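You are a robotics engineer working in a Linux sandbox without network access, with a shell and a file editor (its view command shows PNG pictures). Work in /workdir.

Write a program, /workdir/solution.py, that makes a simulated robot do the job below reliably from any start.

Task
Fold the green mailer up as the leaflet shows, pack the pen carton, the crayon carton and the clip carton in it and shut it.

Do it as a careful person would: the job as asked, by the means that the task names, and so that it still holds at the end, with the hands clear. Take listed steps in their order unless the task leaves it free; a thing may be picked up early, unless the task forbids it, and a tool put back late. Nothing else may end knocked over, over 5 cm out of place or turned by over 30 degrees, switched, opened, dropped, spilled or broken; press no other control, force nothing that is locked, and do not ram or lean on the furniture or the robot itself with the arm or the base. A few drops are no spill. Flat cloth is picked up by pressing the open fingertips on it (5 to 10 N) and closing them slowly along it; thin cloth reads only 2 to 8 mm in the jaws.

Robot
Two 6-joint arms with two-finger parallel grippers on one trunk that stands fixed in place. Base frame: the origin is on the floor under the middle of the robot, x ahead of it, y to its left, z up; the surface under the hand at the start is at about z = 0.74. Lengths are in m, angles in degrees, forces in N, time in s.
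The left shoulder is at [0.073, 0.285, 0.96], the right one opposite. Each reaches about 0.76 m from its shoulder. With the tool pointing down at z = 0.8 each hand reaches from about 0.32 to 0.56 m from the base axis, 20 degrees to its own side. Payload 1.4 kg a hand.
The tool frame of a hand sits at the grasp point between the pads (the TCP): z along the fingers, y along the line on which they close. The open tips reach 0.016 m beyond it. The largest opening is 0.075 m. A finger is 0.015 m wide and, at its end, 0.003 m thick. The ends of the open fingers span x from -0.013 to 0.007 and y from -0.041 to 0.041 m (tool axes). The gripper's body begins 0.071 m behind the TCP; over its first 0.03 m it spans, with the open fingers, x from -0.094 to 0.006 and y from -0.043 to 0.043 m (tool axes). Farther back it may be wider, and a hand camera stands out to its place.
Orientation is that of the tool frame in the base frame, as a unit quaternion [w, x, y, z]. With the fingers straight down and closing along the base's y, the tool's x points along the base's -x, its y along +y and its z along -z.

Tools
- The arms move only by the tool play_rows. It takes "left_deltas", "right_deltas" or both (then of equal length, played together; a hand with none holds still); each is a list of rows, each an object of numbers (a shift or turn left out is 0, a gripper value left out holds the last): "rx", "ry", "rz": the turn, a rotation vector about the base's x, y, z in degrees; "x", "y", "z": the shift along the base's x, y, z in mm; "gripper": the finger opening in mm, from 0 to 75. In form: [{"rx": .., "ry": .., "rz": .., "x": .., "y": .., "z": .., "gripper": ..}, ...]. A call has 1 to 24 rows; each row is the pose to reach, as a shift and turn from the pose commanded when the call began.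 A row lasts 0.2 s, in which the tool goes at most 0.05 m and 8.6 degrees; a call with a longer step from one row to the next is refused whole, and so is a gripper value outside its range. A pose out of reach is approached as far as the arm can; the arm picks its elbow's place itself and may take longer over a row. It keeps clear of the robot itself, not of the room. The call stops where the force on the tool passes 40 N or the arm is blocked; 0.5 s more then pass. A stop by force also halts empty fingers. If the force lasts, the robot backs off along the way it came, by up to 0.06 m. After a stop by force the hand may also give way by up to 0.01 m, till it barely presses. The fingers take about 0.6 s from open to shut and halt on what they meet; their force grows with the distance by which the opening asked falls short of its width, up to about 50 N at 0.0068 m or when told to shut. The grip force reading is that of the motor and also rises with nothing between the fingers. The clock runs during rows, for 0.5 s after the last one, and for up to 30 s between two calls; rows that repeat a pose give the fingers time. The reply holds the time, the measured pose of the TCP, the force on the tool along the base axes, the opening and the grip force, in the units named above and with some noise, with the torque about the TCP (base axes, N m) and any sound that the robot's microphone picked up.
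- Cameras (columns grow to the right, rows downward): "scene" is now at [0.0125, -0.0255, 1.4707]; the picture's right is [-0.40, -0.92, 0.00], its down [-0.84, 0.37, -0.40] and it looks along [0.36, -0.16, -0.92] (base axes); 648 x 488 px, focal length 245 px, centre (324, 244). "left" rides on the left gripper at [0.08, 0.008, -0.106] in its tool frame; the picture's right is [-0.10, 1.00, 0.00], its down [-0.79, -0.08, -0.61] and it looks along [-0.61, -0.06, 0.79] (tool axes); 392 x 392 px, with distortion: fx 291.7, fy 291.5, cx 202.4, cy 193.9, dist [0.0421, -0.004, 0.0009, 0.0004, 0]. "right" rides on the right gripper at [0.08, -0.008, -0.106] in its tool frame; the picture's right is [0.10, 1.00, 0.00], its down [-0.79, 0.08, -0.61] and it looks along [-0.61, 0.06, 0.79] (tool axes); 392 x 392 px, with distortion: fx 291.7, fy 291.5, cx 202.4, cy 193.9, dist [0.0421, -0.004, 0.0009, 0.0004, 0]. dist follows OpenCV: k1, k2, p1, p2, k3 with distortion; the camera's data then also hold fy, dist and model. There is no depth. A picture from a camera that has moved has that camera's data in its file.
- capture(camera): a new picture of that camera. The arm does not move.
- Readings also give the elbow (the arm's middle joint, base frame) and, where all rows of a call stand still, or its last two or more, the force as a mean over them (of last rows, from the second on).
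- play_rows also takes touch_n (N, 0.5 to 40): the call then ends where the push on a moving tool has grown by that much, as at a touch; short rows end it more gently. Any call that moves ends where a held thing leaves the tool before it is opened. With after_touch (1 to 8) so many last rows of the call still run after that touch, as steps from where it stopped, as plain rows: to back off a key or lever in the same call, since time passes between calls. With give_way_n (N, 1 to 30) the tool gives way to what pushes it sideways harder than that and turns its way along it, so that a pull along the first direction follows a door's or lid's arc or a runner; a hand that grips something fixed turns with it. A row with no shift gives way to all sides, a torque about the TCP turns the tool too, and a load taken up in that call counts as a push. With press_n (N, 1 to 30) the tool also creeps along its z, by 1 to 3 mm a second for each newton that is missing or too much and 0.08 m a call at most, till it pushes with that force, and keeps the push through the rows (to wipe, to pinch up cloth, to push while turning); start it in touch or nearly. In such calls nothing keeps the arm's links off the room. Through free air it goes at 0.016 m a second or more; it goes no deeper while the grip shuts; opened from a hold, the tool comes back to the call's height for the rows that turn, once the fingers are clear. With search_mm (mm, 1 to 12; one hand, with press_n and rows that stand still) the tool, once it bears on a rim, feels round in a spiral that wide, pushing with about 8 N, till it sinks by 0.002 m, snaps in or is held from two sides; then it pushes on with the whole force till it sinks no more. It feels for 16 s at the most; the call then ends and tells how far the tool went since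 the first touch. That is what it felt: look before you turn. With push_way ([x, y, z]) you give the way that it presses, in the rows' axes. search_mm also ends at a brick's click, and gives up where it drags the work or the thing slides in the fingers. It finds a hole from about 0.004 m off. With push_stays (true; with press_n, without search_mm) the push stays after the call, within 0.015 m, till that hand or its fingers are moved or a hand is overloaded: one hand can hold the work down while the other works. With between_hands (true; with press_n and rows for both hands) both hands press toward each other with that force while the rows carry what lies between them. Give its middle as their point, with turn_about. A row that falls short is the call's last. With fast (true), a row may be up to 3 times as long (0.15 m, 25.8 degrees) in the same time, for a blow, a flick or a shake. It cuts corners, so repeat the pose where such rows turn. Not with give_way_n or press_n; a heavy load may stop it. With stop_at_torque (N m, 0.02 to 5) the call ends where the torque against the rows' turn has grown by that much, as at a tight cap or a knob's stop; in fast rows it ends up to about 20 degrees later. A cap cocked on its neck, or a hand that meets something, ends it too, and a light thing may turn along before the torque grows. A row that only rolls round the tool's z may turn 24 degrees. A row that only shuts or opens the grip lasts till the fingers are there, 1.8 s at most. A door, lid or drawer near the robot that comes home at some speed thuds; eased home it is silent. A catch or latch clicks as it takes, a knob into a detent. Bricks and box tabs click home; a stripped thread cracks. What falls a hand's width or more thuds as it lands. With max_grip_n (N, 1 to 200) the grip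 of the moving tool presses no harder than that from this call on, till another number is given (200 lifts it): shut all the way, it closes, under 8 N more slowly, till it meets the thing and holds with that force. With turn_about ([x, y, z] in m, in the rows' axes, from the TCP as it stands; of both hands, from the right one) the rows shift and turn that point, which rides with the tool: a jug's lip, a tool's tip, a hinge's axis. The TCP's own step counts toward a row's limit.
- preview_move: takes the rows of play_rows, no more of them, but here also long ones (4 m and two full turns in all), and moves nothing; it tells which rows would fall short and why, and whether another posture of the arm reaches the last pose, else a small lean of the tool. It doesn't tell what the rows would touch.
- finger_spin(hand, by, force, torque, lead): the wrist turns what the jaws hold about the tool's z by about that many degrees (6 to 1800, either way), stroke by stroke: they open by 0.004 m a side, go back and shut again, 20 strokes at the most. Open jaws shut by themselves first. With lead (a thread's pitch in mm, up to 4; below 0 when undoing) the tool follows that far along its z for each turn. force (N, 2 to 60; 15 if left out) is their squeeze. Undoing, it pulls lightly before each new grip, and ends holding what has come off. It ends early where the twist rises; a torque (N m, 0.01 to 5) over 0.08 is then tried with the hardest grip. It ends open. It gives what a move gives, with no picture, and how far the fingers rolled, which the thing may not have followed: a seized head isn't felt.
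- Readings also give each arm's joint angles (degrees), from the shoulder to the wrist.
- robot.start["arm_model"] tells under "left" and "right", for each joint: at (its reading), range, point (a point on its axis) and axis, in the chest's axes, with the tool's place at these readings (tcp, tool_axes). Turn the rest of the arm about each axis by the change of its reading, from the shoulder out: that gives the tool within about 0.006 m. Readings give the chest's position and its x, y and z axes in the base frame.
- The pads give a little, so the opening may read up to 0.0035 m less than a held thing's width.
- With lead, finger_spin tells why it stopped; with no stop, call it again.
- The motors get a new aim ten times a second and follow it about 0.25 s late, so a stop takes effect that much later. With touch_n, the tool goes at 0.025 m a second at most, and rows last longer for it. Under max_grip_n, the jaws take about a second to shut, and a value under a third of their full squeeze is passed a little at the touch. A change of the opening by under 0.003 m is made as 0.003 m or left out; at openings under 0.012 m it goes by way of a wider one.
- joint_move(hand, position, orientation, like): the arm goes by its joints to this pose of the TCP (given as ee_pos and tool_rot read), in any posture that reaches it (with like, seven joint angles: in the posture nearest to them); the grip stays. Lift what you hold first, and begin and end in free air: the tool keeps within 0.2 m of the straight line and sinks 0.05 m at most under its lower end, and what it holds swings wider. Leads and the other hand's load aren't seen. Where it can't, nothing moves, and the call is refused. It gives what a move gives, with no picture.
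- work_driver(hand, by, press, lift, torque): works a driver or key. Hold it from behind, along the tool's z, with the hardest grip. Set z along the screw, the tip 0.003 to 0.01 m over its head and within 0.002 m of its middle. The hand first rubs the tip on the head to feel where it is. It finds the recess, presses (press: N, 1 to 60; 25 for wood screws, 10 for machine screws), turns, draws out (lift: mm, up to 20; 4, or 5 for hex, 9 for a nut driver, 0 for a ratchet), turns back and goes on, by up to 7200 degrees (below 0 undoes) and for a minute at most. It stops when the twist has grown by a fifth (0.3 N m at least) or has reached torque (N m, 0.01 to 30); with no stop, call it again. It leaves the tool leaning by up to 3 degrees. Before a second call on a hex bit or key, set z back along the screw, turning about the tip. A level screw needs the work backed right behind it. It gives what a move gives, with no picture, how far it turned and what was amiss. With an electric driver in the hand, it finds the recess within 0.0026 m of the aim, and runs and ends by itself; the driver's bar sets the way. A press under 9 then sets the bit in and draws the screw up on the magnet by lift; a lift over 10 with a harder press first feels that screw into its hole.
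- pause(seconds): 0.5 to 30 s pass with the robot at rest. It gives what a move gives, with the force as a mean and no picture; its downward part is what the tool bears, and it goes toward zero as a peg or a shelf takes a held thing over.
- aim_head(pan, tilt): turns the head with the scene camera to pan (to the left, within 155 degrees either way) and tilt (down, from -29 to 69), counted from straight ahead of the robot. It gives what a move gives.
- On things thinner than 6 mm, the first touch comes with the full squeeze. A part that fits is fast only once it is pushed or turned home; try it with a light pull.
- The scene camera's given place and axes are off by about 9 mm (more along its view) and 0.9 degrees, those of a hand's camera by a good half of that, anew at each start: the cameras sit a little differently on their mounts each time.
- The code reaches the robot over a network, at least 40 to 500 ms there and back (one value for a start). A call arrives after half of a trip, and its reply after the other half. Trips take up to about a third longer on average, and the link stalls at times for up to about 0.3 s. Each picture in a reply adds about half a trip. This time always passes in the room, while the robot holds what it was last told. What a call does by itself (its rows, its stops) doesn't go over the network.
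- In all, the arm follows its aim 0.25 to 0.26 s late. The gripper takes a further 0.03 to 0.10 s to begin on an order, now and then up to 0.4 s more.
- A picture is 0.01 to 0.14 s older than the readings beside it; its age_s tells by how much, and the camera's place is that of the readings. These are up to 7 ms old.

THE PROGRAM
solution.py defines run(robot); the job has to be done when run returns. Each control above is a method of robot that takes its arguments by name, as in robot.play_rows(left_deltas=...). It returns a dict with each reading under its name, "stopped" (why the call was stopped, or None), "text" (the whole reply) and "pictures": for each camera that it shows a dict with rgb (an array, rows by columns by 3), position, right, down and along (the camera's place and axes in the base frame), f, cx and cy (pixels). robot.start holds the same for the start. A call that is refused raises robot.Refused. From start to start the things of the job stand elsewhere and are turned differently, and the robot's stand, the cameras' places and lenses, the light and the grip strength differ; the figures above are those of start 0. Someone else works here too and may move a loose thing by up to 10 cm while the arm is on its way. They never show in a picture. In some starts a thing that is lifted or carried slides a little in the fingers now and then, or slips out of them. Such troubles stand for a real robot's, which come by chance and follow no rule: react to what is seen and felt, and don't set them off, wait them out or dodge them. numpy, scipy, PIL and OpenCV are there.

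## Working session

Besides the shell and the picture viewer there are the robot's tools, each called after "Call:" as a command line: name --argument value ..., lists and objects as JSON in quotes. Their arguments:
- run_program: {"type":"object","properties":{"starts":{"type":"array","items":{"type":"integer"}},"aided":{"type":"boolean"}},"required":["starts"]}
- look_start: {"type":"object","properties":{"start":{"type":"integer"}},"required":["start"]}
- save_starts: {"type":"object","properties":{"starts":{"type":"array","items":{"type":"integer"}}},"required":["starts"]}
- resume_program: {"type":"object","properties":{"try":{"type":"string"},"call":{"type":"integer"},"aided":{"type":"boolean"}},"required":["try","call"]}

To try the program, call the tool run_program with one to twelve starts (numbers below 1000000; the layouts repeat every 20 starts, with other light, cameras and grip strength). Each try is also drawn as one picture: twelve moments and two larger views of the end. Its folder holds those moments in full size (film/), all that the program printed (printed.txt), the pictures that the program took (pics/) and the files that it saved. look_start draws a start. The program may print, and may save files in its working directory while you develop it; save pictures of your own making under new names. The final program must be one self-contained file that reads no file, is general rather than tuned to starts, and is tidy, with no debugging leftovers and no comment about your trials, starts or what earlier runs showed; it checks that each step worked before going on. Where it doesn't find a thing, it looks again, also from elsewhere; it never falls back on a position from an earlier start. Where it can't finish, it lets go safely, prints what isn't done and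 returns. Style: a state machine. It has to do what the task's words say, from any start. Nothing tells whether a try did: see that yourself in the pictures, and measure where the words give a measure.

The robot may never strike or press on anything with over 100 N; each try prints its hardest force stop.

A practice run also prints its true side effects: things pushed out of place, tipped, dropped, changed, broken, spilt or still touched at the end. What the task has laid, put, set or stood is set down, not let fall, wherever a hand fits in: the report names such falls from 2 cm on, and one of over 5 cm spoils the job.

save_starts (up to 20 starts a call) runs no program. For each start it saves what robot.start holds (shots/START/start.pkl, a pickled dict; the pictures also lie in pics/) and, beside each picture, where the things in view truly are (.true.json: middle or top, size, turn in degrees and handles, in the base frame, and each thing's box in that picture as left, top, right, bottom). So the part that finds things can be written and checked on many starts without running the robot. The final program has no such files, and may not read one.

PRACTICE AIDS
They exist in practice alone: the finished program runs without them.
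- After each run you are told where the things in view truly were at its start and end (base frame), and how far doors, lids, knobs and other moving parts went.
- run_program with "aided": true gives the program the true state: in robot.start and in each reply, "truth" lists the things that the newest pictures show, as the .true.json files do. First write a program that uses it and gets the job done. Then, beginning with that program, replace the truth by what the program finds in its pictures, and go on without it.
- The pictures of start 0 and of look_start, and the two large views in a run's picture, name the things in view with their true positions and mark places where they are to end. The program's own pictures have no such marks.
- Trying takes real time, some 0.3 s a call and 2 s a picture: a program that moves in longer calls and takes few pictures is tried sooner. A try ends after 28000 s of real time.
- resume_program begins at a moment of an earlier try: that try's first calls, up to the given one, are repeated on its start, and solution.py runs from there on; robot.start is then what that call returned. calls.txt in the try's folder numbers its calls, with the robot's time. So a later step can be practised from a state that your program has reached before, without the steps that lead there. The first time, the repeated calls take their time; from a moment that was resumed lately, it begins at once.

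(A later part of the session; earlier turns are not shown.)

```bash
cd /workdir; ls; ls src dev; wc -l src/* dev/*.py
```

```text
dev
pics
runs
shots
solution.py
src
start0
v
dev:
base.py
calib0.pkl
calib0.py
e1.py
e2.py
e3.py
e4.py
e5.py
e6.py
e7.py
e8.py
geo.py
harness.py
k0.py
kin.py
lib0.py
lib1.py
lib2.py
mk.py
mk2.py
model.py
sheet.py
show.py
stages.py
t.py
top.py
true_poses.npy
viz.py
x1.py
x2.py
x3.py
x4.py
x5.py

src:
a_geo.py
b_model.py
c_sight.py
d_hands.py
e_steps.py
  109 src/a_geo.py
  140 src/b_model.py
  270 src/c_sight.py
  185 src/d_hands.py
  143 src/e_steps.py
    9 dev/base.py
   50 dev/calib0.py
   32 dev/e1.py
   28 dev/e2.py
   41 dev/e3.py
   24 dev/e4.py
   28 dev/e5.py
   33 dev/e6.py
   12 dev/e7.py
   18 dev/e8.py
   20 dev/geo.py
   55 dev/harness.py
   15 dev/k0.py
   38 dev/kin.py
   35 dev/lib0.py
  113 dev/lib1.py
  139 dev/lib2.py
    7 dev/mk.py
    7 dev/mk2.py
   32 dev/model.py
   16 dev/sheet.py
   22 dev/show.py
   27 dev/stages.py
   27 dev/t.py
    9 dev/top.py
   15 dev/viz.py
    8 dev/x1.py
   10 dev/x2.py
   24 dev/x3.py
   19 dev/x4.py
   10 dev/x5.py
 1770 total
```

```bash
cd /workdir; cat src/a_geo.py src/b_model.py
```

```text
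"""Fold the green mailer, pack the three cartons in it and shut it.

Lengths are in mm and angles in degrees, except joint angles (rad). Work is
planned in the mailer's frame: u from the front wall toward the lid, v to the
left, z up from the table.
"""
import cv2
import numpy as np
from scipy.ndimage import map_coordinates
from scipy.spatial.transform import Rotation

TABLE_Z = 740.0
HANDS = ('left', 'right')
SIDE = {'left': 1, 'right': -1}
OTHER = {'left': 'right', 'right': 'left'}
UP = np.array([0.0, 0.0, 1.0])


class Trouble(Exception):
    """A step cannot go on as planned."""


# ------------------------------------------------------------------ geometry

def vec(*values):
    return np.array(values, float)


def unit(v):
    return v / (np.linalg.norm(v, axis=-1, keepdims=True) + 1e-12)


def spin(rotvec):
    """Rotation matrix of a rotation vector in rad."""
    return cv2.Rodrigues(np.array(rotvec, float))[0]


def turn(*rotvec):
    """Rotation matrix of a rotation vector in degrees."""
    return spin(np.radians(rotvec))


def rotvec(R):
    return Rotation.from_matrix(R).as_rotvec()


def aim(yaw=0.0, ahead=0.0, left=0.0):
    """Tool axes with the fingers down, yawed, then tipped toward +u and +v."""
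    return turn(left, -ahead, 0) @ turn(0, 0, yaw) @ np.diag([-1.0, 1.0, -1.0])


def twist_about(axes, points):
    """Twists (shift, turn) of unit turns about these axes through these points."""
    return np.hstack([np.cross(points, axes), axes])


def twist_along(axes):
    return np.hstack([axes, np.zeros_like(axes)])


# ------------------------------------------------------------ arm kinematics

JOINT_AT = vec([0, 0, 0], [20, 0, 0], [20, 0, 264], [-40, 0, 509], [-40, 0, 583], [-40, 0, 618.3])
TCP_AT = vec(4, 0, 749.4)
JOINT_ZERO = np.radians([0, 0, 0, 0, 90, 0])
JOINT_MIN = np.radians([-148, -88, 2, -88, 2, -118])
JOINT_MAX = np.radians([173, 118, 175, 88, 178, 118])
JOINT_STIFFNESS = vec(80, 80, 80, 10, 10, 10) * 1000        # N mm / rad
JOINT_DRAG = np.radians([0.2, 0.62, 0.4, 0.27, 0.36, 0.25])  # lag due to friction
TIP = vec(0, 0, 16)


def forward(hand, q):
    """TCP, tool axes, and a point and the direction of each joint's axis."""
    s = -SIDE[hand]
    local = vec([0, 0, s], [0, 1, 0], [0, 1, 0], [0, 1, 0], [s, 0, 0], [0, 0, s])
    R, t = np.eye(3), vec(60, -300 * s, 960)
    points, axes = [], []
    for at, axis, angle in zip(JOINT_AT, local, q - JOINT_ZERO):
        points.append(R @ at + t)
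        axes.append(R @ axis)
        R = R @ spin(axis * angle)
        t = points[-1] - R @ at
    return R @ TCP_AT + t, R, np.array(points), np.array(axes)


def inverse(hand, p, R, q):
    """Joint angles near q that bring the TCP to (p, R), and the miss in mm."""
    for _ in range(40):
        p_now, R_now, points, axes = forward(hand, q)
        miss = np.r_[p - p_now, 200 * rotvec(R @ R_now.T)]
        if np.linalg.norm(miss) < 0.02:
            break
        J = np.vstack([np.cross(axes, p_now - points).T, 200 * axes.T])
        step = np.linalg.solve(J.T @ J + 100 * np.eye(6), J.T @ miss)
        q = np.clip(q + step * min(1, 0.4 / np.abs(step).max()), JOINT_MIN, JOINT_MAX)
    return q, np.linalg.norm(miss)


def read_pose(reply, hand):
    w, x, y, z = reply[hand + '_tool_rot']
    return 1000 * vec(*reply[hand + '_ee_pos']), Rotation.from_quat([x, y, z, w]).as_matrix()


def read_joints(reply, hand):
    q = np.radians(np.delete(reply[hand + '_joint angles'], 2))
    return inverse(hand, *read_pose(reply, hand), q)[0]


# ---------------------------------------------------------------- the mailer

BOARD = 3.0


def cut_pattern():
    """Panel name -> (parent, point on its hinge, hinge axis, outline when flat)."""
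    notch = [(-129.3 + 10 * np.sin(a), 10 * np.cos(a)) for a in np.linspace(0, np.pi, 5)]
    corner = [(285, 87), (295, 84.3), (302.3, 77), (305, 67)]
    panels = {
        'base': (None, None, None, [(-56.5, -103.4), (56.5, -103.4), (56.5, 103.4), (-56.5, 103.4)]),
        'front wall': ('base', (-56.5, 0), (0, 1),
                       [(-56.5, -100), (-56.5, 100), (-129.3, 100)] + notch + [(-129.3, -100)]),
        'back wall': ('base', (56.5, 0), (0, -1), [(56.5, -100), (129.5, -100), (129.5, 100), (56.5, 100)]),
        'lid': ('back wall', (129.5, 0), (0, -1), [(129.5, -92), (239.3, -92), (239.3, 92), (129.5, 92)]),
        'tuck flap': ('lid', (239.3, 0), (0, -1),
                      [(239.3, -87)] + [(u, -v) for u, v in corner] + corner[::-1] + [(239.3, 87)]),
    }
    ear = [(59.5, 100), (126.7, 100), (126.7, 126.5), (111.3, 150.8), (62.5, 150.8), (59.5, 147)]
    flaps = {
        'front ear': ('front wall', 100, [(-u, v) for u, v in ear]),
        'back ear': ('back wall', 100, ear),
        'outer wall': ('base', 103.4, [(-57.3, 103.4), (57.3, 103.4), (57.3, 176.4), (-57.3, 176.4)]),
        'wall top': ('{} outer wall', 176.4, [(-53, 176.4), (53, 176.4), (53, 183.1), (-53, 183.1)]),
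        'inner wall': ('{} wall top', 183.1, [(-53, 183.1), (53, 183.1), (49.7, 252), (-49.7, 252)]),
        'lid wing': ('lid', 92, [(132, 92), (233, 92), (210, 154.5), (178.5, 154.5), (158, 138), (143, 120), (135, 104)]),
    }
    for side, s in SIDE.items():
        for name, (parent, hinge, outline) in flaps.items():
            panels[f'{side} {name}'] = (parent.format(side), (0, s * hinge), (s, 0),
                                        [(u, s * v) for u, v in outline])
    return panels


PANELS = cut_pattern()
NAMES = list(PANELS)
HINGES = NAMES[1:]


def fold_frames(angles):
    """Panel name -> (R, t) from flat coordinates to the mailer's frame."""
    frames = {'base': (np.eye(3), np.zeros(3))}
    for name in HINGES:
        parent, point, axis, _ = PANELS[name]
        R, c = turn(*vec(*axis, 0) * angles.get(name, 0)), vec(*point, BOARD / 2)
        Rp, tp = frames[parent]
        frames[name] = (Rp @ R, Rp @ (c - R @ c) + tp)
    return frames


def ride(panel, angles, point, axes):
    """Where a pose fixed to a flat panel is at these hinge angles."""
    R, t = fold_frames(angles)[panel]
    return R @ vec(*point) + t, R @ axes


def panel_map():
    """Index of the panel at each half millimetre of the flat blank, or -1."""
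    image = np.full((1400, 1400), -1, np.int16)
    for i, name in enumerate(NAMES):
        cv2.fillPoly(image, [np.int32((np.array(PANELS[name][3]) * 2 + 700) * 16)], i, shift=4)
    return image


PANEL_MAP = panel_map()


def panel_at(points):
    cell = np.clip(np.round(points[..., :2] * 2 + 700), 0, 1399).astype(int)
    return PANEL_MAP[cell[..., 1], cell[..., 0]]


def outline_samples():
    """Points along all panel edges: panel index, place, outward direction."""
    rows = []
    for i, name in enumerate(NAMES):
        corners = np.array(PANELS[name][3], float)
        for a, b in zip(corners, np.roll(corners, -1, 0)):
            length = np.linalg.norm(b - a)
            along = (b - a) / length
            out = vec(along[1], -along[0])
            if panel_at((a + b) / 2 + out) == i:
                out = -out
            for s in np.arange(4, length - 3, 4) if length > 11 else []:
                p = a + along * s
                if not (abs(p[1]) > 250 and 16 < abs(p[0]) < 44):      # the tabs
                    rows.append([i, *p, BOARD / 2, *out, 0])
    rows = np.array(rows)
    return rows[:, 0].astype(int), rows[:, 1:4], rows[:, 4:7]


def carriers():
    """For each panel, which hinges move it."""
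    table = np.zeros((len(NAMES), len(HINGES)))
    for i, name in enumerate(NAMES):
        while name != 'base':
            table[i, HINGES.index(name)] = 1
            name = PANELS[name][0]
    return table


EDGE_PANEL, EDGE_POINT, EDGE_OUT = outline_samples()
CARRIERS = carriers()


class Shape:
    """The mailer at one pose (x, y, yaw in rad) and set of hinge angles."""

    def __init__(self, pose, angles):
        self.origin, self.axes = vec(pose[0], pose[1], TABLE_Z), spin(UP * pose[2])
        frames = fold_frames(angles)
        self.R = np.array([self.axes @ frames[n][0] for n in NAMES])
        self.t = np.array([self.axes @ frames[n][1] + self.origin for n in NAMES])

    def edges(self):
        """Edge points, their outward directions and their panels' normals."""
        R = self.R[EDGE_PANEL]
        return (np.einsum('nij,nj->ni', R, EDGE_POINT) + self.t[EDGE_PANEL],
                np.einsum('nij,nj->ni', R, EDGE_OUT), R[:, :, 2])

    def twists(self):
        """Twists of the three pose values and of the hinges (per degree)."""
        axes = np.array([R @ vec(*PANELS[n][2], 0) for n, R in zip(HINGES, self.R[1:])])
        points = np.array([R @ vec(*PANELS[n][1], BOARD / 2) + t
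                           for n, R, t in zip(HINGES, self.R[1:], self.t[1:])])
        pose = np.vstack([twist_along(np.eye(3)[:2]), twist_about(UP[None], self.origin[None])])
        return pose, np.radians(twist_about(axes, points))

    def hit(self, eye, rays):
        """Index of the first panel that each ray meets (or -1), and how far along."""
        first, reach = np.full(len(rays), -1), np.full(len(rays), np.inf)
        for i, (R, t) in enumerate(zip(self.R, self.t)):
            o, d = R.T @ (eye - t), rays @ R
            for face in (0, BOARD):
                k = (face - o[2]) / np.where(np.abs(d[:, 2]) < 1e-9, 1e-9, d[:, 2])
                met = (k > 0) & (k < reach) & (panel_at(o + k[:, None] * d) == i)
                first[met], reach[met] = i, k[met]
        return first, reach
```

```bash
cd /workdir; cat src/d_hands.py src/e_steps.py
```

```text
# -------------------------------------------------------------------- moving

class Goal:
    """Where a fingertip is to be (mailer frame), and the force it is to exert.

    finger: 0 for the point between the tips, +1 or -1 for the pad of the finger
    on that side of the tool's y.
    """

    def __init__(self, tip, axes, grip, finger=0, force=(0, 0, 0)):
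        self.tip, self.axes, self.grip = vec(*tip), axes, grip
        self.finger, self.force = finger, vec(*force)


class Arm:
    """What one arm was last told: q without, and cmd with the give of its joints."""

    def __init__(self, hand, reply):
        self.hand, self.grip = hand, 1000 * reply[hand + '_gripper_width']
        self.restart(reply)

    def restart(self, reply):
        self.q = read_joints(reply, self.hand)
        self.cmd = read_pose(reply, self.hand)
        self.force, self.drag = np.zeros(3), np.zeros(6)

    def order(self, q, push):
        """Joint command that reaches q against friction and the joint torques push."""
        self.drag = np.clip(self.drag + (q - self.q) / np.radians(0.25), -1, 1)
        self.q = q
        return np.clip(q + self.drag * JOINT_DRAG + push / JOINT_STIFFNESS, JOINT_MIN, JOINT_MAX)


class Hands:
    """Both arms, moved in the mailer's frame with the calibration applied."""
    ROW_S = 0.2
    MAX_GIVE = 27.0

    def __init__(self, robot, sight):
        self.robot, self.sight, self.reply = robot, sight, robot.start
        self.arms = {hand: Arm(hand, robot.start) for hand in HANDS}
        self.sounds = []

    def joints(self):
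        return {hand: read_joints(self.reply, hand) for hand in HANDS}

    def frame(self):
        return vec(*self.sight.pose[:2], TABLE_Z), spin(UP * self.sight.pose[2])

    def tool(self, hand, planned=False):
        """The TCP and the tool's axes in the mailer's frame."""
        q = self.arms[hand].q if planned else read_joints(self.reply, hand)
        p, R = forward(hand, q + self.sight.offsets(hand))[:2]
        origin, axes = self.frame()
        return axes.T @ (p - origin), axes.T @ R

    def tip(self, hand, finger=0):
        p, R = self.tool(hand)
        return p + R @ (TIP + vec(0, finger * self.opening(hand) / 2, 0))

    def opening(self, hand):
        return 1000 * self.reply[hand + '_gripper_width']

    def solve(self, hand, tip, R, point, q):
        origin, axes = self.frame()
        offsets = self.sight.offsets(hand)
        q, miss = inverse(hand, origin + axes @ (tip - R @ point), axes @ R, q + offsets)
        if miss > 3:
            raise Trouble(f'the {hand} hand cannot reach {np.round(tip)}: {np.degrees(q).round()}')
        return q - offsets

    def posture(self, hand, goal):
        point = TIP + vec(0, goal.finger * goal.grip / 2, 0)
        seed = np.radians([20, 35, 85, 60, 90, 0])
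        return self.solve(hand, goal.tip, goal.axes, point, seed)

    def torques(self, hand, q, point, force):
        """Joint torques of a force at this point of the tool, limited by the arm's give."""
        p, R, points, axes = forward(hand, q)
        J = np.cross(axes, p + R @ point - points)
        force = self.frame()[1] @ force
        sinking = (J.T @ (J / JOINT_STIFFNESS[:, None]))[2]
        excess = max(0, -sinking @ force - self.MAX_GIVE)
        return J @ (force + UP * excess / sinking[2])

    @staticmethod
    def fractions(count, last):
        """Shares of a leg at which its rows lie; the last leg ends gently."""
        shares = list(np.arange(1, count + 1) / count)
        return shares[:-1] + [1 - 0.4 / count, 1 - 0.1 / count, 1] if last and count > 1 else shares

    def move(self, speed=120, rate=30, options=None, **paths):
        """Straight legs through the goals; both hands' legs run in step."""
        paths = {h: [g] if isinstance(g, Goal) else g for h, g in paths.items()}
        legs = len(next(iter(paths.values())))
        saved = {h: dict(vars(self.arms[h])) for h in paths}
        rows = {h: [] for h in paths}
        try:
            for k in range(legs):
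                starts, count = {}, 1
                for hand, goals in paths.items():
                    goal, arm = goals[k], self.arms[hand]
                    p, R = self.tool(hand, planned=True)
                    tip = p + R @ (TIP + vec(0, goal.finger * arm.grip / 2, 0))
                    swing = rotvec(goal.axes @ R.T)
                    starts[hand] = tip, R, swing, arm.grip, arm.force
                    count = max(count, np.linalg.norm(goal.tip - tip) / speed / self.ROW_S,
                                np.degrees(np.linalg.norm(swing)) / rate / self.ROW_S,
                                np.linalg.norm(goal.force - arm.force) / 6)
                for t in self.fractions(int(np.ceil(count - 0.05)), k == legs - 1):
                    for hand, goals in paths.items():
                        goal, arm = goals[k], self.arms[hand]
                        tip, R, swing, grip, force = starts[hand]
                        arm.grip, arm.force = grip + t * (goal.grip - grip), force + t * (goal.force - force)
                        point = TIP + vec(0, goal.finger * arm.grip / 2, 0)
                        q = self.solve(hand, tip + t * (goal.tip - tip), spin(swing * t) @ R, point, arm.q)
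                        rows[hand].append((arm.order(q, self.torques(hand, q, point, arm.force)), arm.grip))
        except Trouble:
            for hand in paths:
                vars(self.arms[hand]).update(saved[hand])
            raise
        return self.play(rows, options)

    def braced(self, hand, goals, share=0.75, **how):
        """Move one hand while the other, pressing on the work, pushes back against it."""
        other = OTHER[hand]
        p, R = self.tool(other, planned=True)
        arm = self.arms[other]
        holds = [Goal(p + R @ TIP, R, arm.grip, force=(*-share * g.force[:2], arm.force[2])) for g in goals]
        return self.move(**{hand: goals, other: holds}, **how)

    def swing(self, **paths):
        """Through free air to the goals, by the shortest way of the joints."""
        paths = {h: [g] if isinstance(g, Goal) else g for h, g in paths.items()}
        targets = {h: [self.posture(h, goal) for goal in goals] for h, goals in paths.items()}
        legs = len(next(iter(paths.values())))
        rows = {h: [] for h in paths}
        for k in range(legs):
            starts, count = {h: self.arms[h].q for h in paths}, 1
            for hand in paths:
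                poses = [forward(hand, q)[:2] for q in np.linspace(starts[hand], targets[hand][k], 7)]
                count = max(count, *(6 * self.step_size(a, b) / 0.85 for a, b in zip(poses, poses[1:])))
            for t in self.fractions(int(np.ceil(count)), k == legs - 1):
                for hand in paths:
                    arm = self.arms[hand]
                    arm.grip, arm.force = paths[hand][k].grip, np.zeros(3)
                    q = starts[hand] + t * (targets[hand][k] - starts[hand])
                    rows[hand].append((arm.order(q, 0), arm.grip))
        return self.play(rows)

    @staticmethod
    def step_size(a, b):
        """A step between two poses as a share of the longest row allowed."""
        return max(np.linalg.norm(b[0] - a[0]) / 47, np.degrees(np.linalg.norm(rotvec(b[1] @ a[1].T))) / 8.2)

    def play(self, rows, options=None):
        """Play rows of (joint command, opening). False if the robot broke them off."""
        poses, last = {h: [] for h in rows}, {h: self.arms[h].cmd for h in rows}
        for row in zip(*rows.values()):
            ends = {h: forward(h, q)[:2] for h, (q, _) in zip(rows, row)}
            parts = max(1, int(np.ceil(max(self.step_size(last[h], ends[h]) for h in rows))))
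            for h, (_, grip) in zip(rows, row):
                (p, R), swing = last[h], rotvec(ends[h][1] @ last[h][1].T)
                poses[h] += [(p + t * (ends[h][0] - p), spin(swing * t) @ R, grip)
                             for t in np.arange(1, parts + 1) / parts]
            last = ends
        total = len(next(iter(poses.values())))
        for chunk in np.array_split(np.arange(total), int(np.ceil(total / 24))):
            deltas = {}
            for hand in rows:
                arm, deltas[hand + '_deltas'] = self.arms[hand], []
                for p, R, grip in (poses[hand][i] for i in chunk):
                    values = np.r_[p - arm.cmd[0], np.degrees(rotvec(R @ arm.cmd[1].T)), np.clip(grip, 0, 75)]
                    deltas[hand + '_deltas'].append(
                        dict(zip(('x', 'y', 'z', 'rx', 'ry', 'rz', 'gripper'), values.tolist())))
                arm.cmd = poses[hand][chunk[-1]][:2]
            self.reply = self.robot.play_rows(**deltas, **(options or {}))
            self.sounds += [str(v) for k, v in self.reply.items() if 'sound' in k or 'heard' in k]
            if self.reply['stopped'] or any('out of reach' in key for key in self.reply):
                for arm in self.arms.values():
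                    arm.restart(self.reply)
                return False
        return True


# ------------------------------------------------------------------- the job

def mirrored(hand, u, out, z):
    """A point `out` mm from the middle line toward this hand's side."""
    return vec(u, SIDE[hand] * out, z)


def lean(hand, yaw, ahead, inward):
    """Tool axes as given for the right hand, mirrored for the left one."""
    return aim(-SIDE[hand] * yaw, ahead, -SIDE[hand] * inward)


def pointing(way, camera_side):
    """Tool axes with the fingers along `way` and the camera toward `camera_side`."""
    z = unit(vec(*way))
    x = unit(vec(*camera_side) - z * (z @ camera_side))
    return np.c_[x, np.cross(z, x), z]


def blend(x, *knots):
    """Linear interpolation between knots (x, value, ...)."""
    knots = np.array(knots, float)
    return vec(*(np.interp(x, knots[:, 0], column) for column in knots.T[1:]))


def rest_angle(bent):
    """Where a crease springs back to after it was bent this far."""
    return np.sign(bent) * 0.575 * max(abs(bent) - 12, 0)


class Job:
    def __init__(self, robot):
        self.robot = robot
        self.sight = Sight(robot.start)
        self.hands = Hands(robot, self.sight)

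    def picture(self, camera):
        picture = self.robot.capture(camera=camera)['pictures'][camera]
        return self.sight.view(camera, picture, self.hands.joints())

    def look(self, cameras=('scene',), expect=None, spread=8):
        self.sight.loosen(self.sight.pose.copy())
        self.sight.expect(expect or {}, spread)
        return self.sight.fit([self.picture(c) for c in cameras])

    def park(self):
        self.hands.swing(**{h: Goal(mirrored(h, -40, 260, 170), lean(h, 70, 0, 30), 75) for h in HANDS})

    def survey(self):
        self.sight.loosen((330, -40, 0))
        self.hands.reply = self.robot.aim_head(pan=0, tilt=62)
        self.hands.swing(**{h: Goal(mirrored(h, -40, 330, 200), lean(h, 70, 0, 20), 75) for h in HANDS})
        view = self.picture('scene')
        score, pose = self.sight.search(view, np.radians(np.arange(-32, 33, 4)))
        self.sight.loosen(pose)
        self.sight.fit([view])

    def calibrate(self):
        stations = [((-20, 190, 150), (0, 0, 15)), ((130, 130, 70), (0, 25, 10)), ((10, 230, 60), (0, 0, 10)),
                    ((0, 130, 120), (0, 10, 50)), ((30, 150, 90), (-70, 0, 45)), ((-60, 130, 60), (90, 10, 10)),
                    ((0, 150, 70), (80, 10, 30))]
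        shots = []
        for place, tilt in stations:
            self.hands.swing(**{h: Goal(mirrored(h, *place), lean(h, *tilt), 75) for h in HANDS})
            shots.append([self.picture(h) for h in HANDS])
        for k, hand in enumerate(HANDS):
            self.sight.fit_fingertips(hand, [views[k] for views in shots], self.hands.opening(hand))
        self.sight.fit(shots[0], (30, 25, 20, 14, 10, 7, 5, 4, 3))
        for views in shots[1:]:
            self.sight.fit(views)

    def hold(self, hand, u, out, tilt, force=22, brace=(0, 0)):
        axes, spot = lean(hand, *tilt), mirrored(hand, u, out, BOARD)
        self.hands.swing(**{hand: Goal(spot + 110 * UP, axes, 0)})
        self.hands.move(**{hand: [Goal(spot + 17 * UP, axes, 0), Goal(spot + 5 * UP, axes, 0), Goal(spot, axes, 0),
                                  Goal(spot, axes, 0, force=(*brace, -force))]})

    def lift(self, *hands, height=110):
        paths = {}
        for hand in hands:
            p, R = self.hands.tool(hand, planned=True)
            tip, grip = p + R @ TIP, self.hands.arms[hand].grip
            paths[hand] = [Goal(tip, R, grip), Goal(tip + 8 * UP, R, grip), Goal((*tip[:2], height), R, grip)]
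        self.hands.move(**paths)

    def drag(self, pose, press=4.0, friction=0.5):
        origin, axes = self.hands.frame()
        shift, yaw = axes.T @ (vec(*pose[:2], TABLE_Z) - origin), pose[2] - self.sight.pose[2]
        spots = {hand: mirrored(hand, -10, 95, BOARD) for hand in HANDS}
        tilt = {hand: lean(hand, 80, 5, 15) for hand in HANDS}
        self.hands.swing(**{h: Goal(spots[h] + 100 * UP, tilt[h], 0) for h in HANDS})
        self.hands.move(**{h: Goal(spots[h] + 8 * UP, tilt[h], 0) for h in HANDS})
        self.hands.move(**{h: [Goal(spots[h], tilt[h], 0), Goal(spots[h], tilt[h], 0, force=-press * UP)]
                           for h in HANDS}, speed=25)
        ends = {h: spin(UP * yaw) @ (self.hands.tip(h) * (1, 1, 0) + BOARD * UP) + shift for h in HANDS}
        for _ in range(3):
            misses = {h: (ends[h] - self.hands.tip(h)) * (1, 1, 0) for h in HANDS}
            if max(np.linalg.norm(miss) for miss in misses.values()) < 4:
                break
            self.hands.move(**{h: Goal(ends[h], spin(UP * yaw) @ tilt[h], 0, force=press * (friction * unit(miss) - UP))
                               for h, miss in misses.items()}, speed=80)
            print('drag', misses)
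            friction += 0.15
        self.lift(*HANDS)
        self.sight.loosen(pose)

    def sweep(self, hand, goal_at, start, end, step=18, most=6.0):
        """Push a flap from angle to angle, following it and pushing harder where it stalls.

        goal_at(angle, extra) is the finger's goal with `extra` newtons more than usual.
        """
        angles = np.arange(start - 30, end + 20, 1.0)
        tips = np.array([goal_at(a, 0).tip for a in angles])
        angle, extra = start, 0.0
        for _ in range(int((end - start) / step) + 7):
            aimed = min(angle + step, end + 2)
            goal = goal_at(aimed, extra)
            if not self.hands.braced(hand, [goal], speed=80):
                break
            angle = angles[np.linalg.norm(tips - self.hands.tip(hand, goal.finger), axis=1).argmin()]
            self.note(f'  a{angle:.0f}/{aimed:.0f}+{extra:.1f}', hand, goal.finger, ('scene',))
            if angle > end - 3:
                break
            extra = np.clip(extra + 0.15 * (aimed - angle - 2), -2, most)
        return angle

    def peel(self, hand, edge, inward, length, axes, grip, top=45, push=5.5, lift=2.5):
        edge, d = vec(*edge, 0), vec(*inward, 0)
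        finger = -int(np.sign(axes[:, 1] @ d))

        def at(tip, force=(0, 0, 0)):
            return Goal(tip, axes, grip, finger, force)
        self.hands.move(**{hand: [at(edge - 10 * d + 40 * UP), at(edge - 8 * d + 8 * UP)]})
        self.hands.braced(hand, [at(edge - 7 * d + 4 * UP), at(edge - 7 * d), at(edge - 7 * d, -3 * UP)]
                          + [at(edge, push * d - 3 * UP)] * 3)
        self.note('engaged', hand, finger)
        path = []
        for t in np.radians(np.arange(7.5, top + 1, 7.5)):
            out, up = -d * np.cos(t) + UP * np.sin(t), d * np.sin(t) + UP * np.cos(t)
            path.append(at(edge + length * d + length * out, -push * out + lift * up))
        self.hands.braced(hand, path)
        self.note('peeled', hand, finger)
        self.hands.braced(hand, [at(path[-1].tip), at(edge - 8 * d + path[-1].tip[2] * UP)], speed=80)
```

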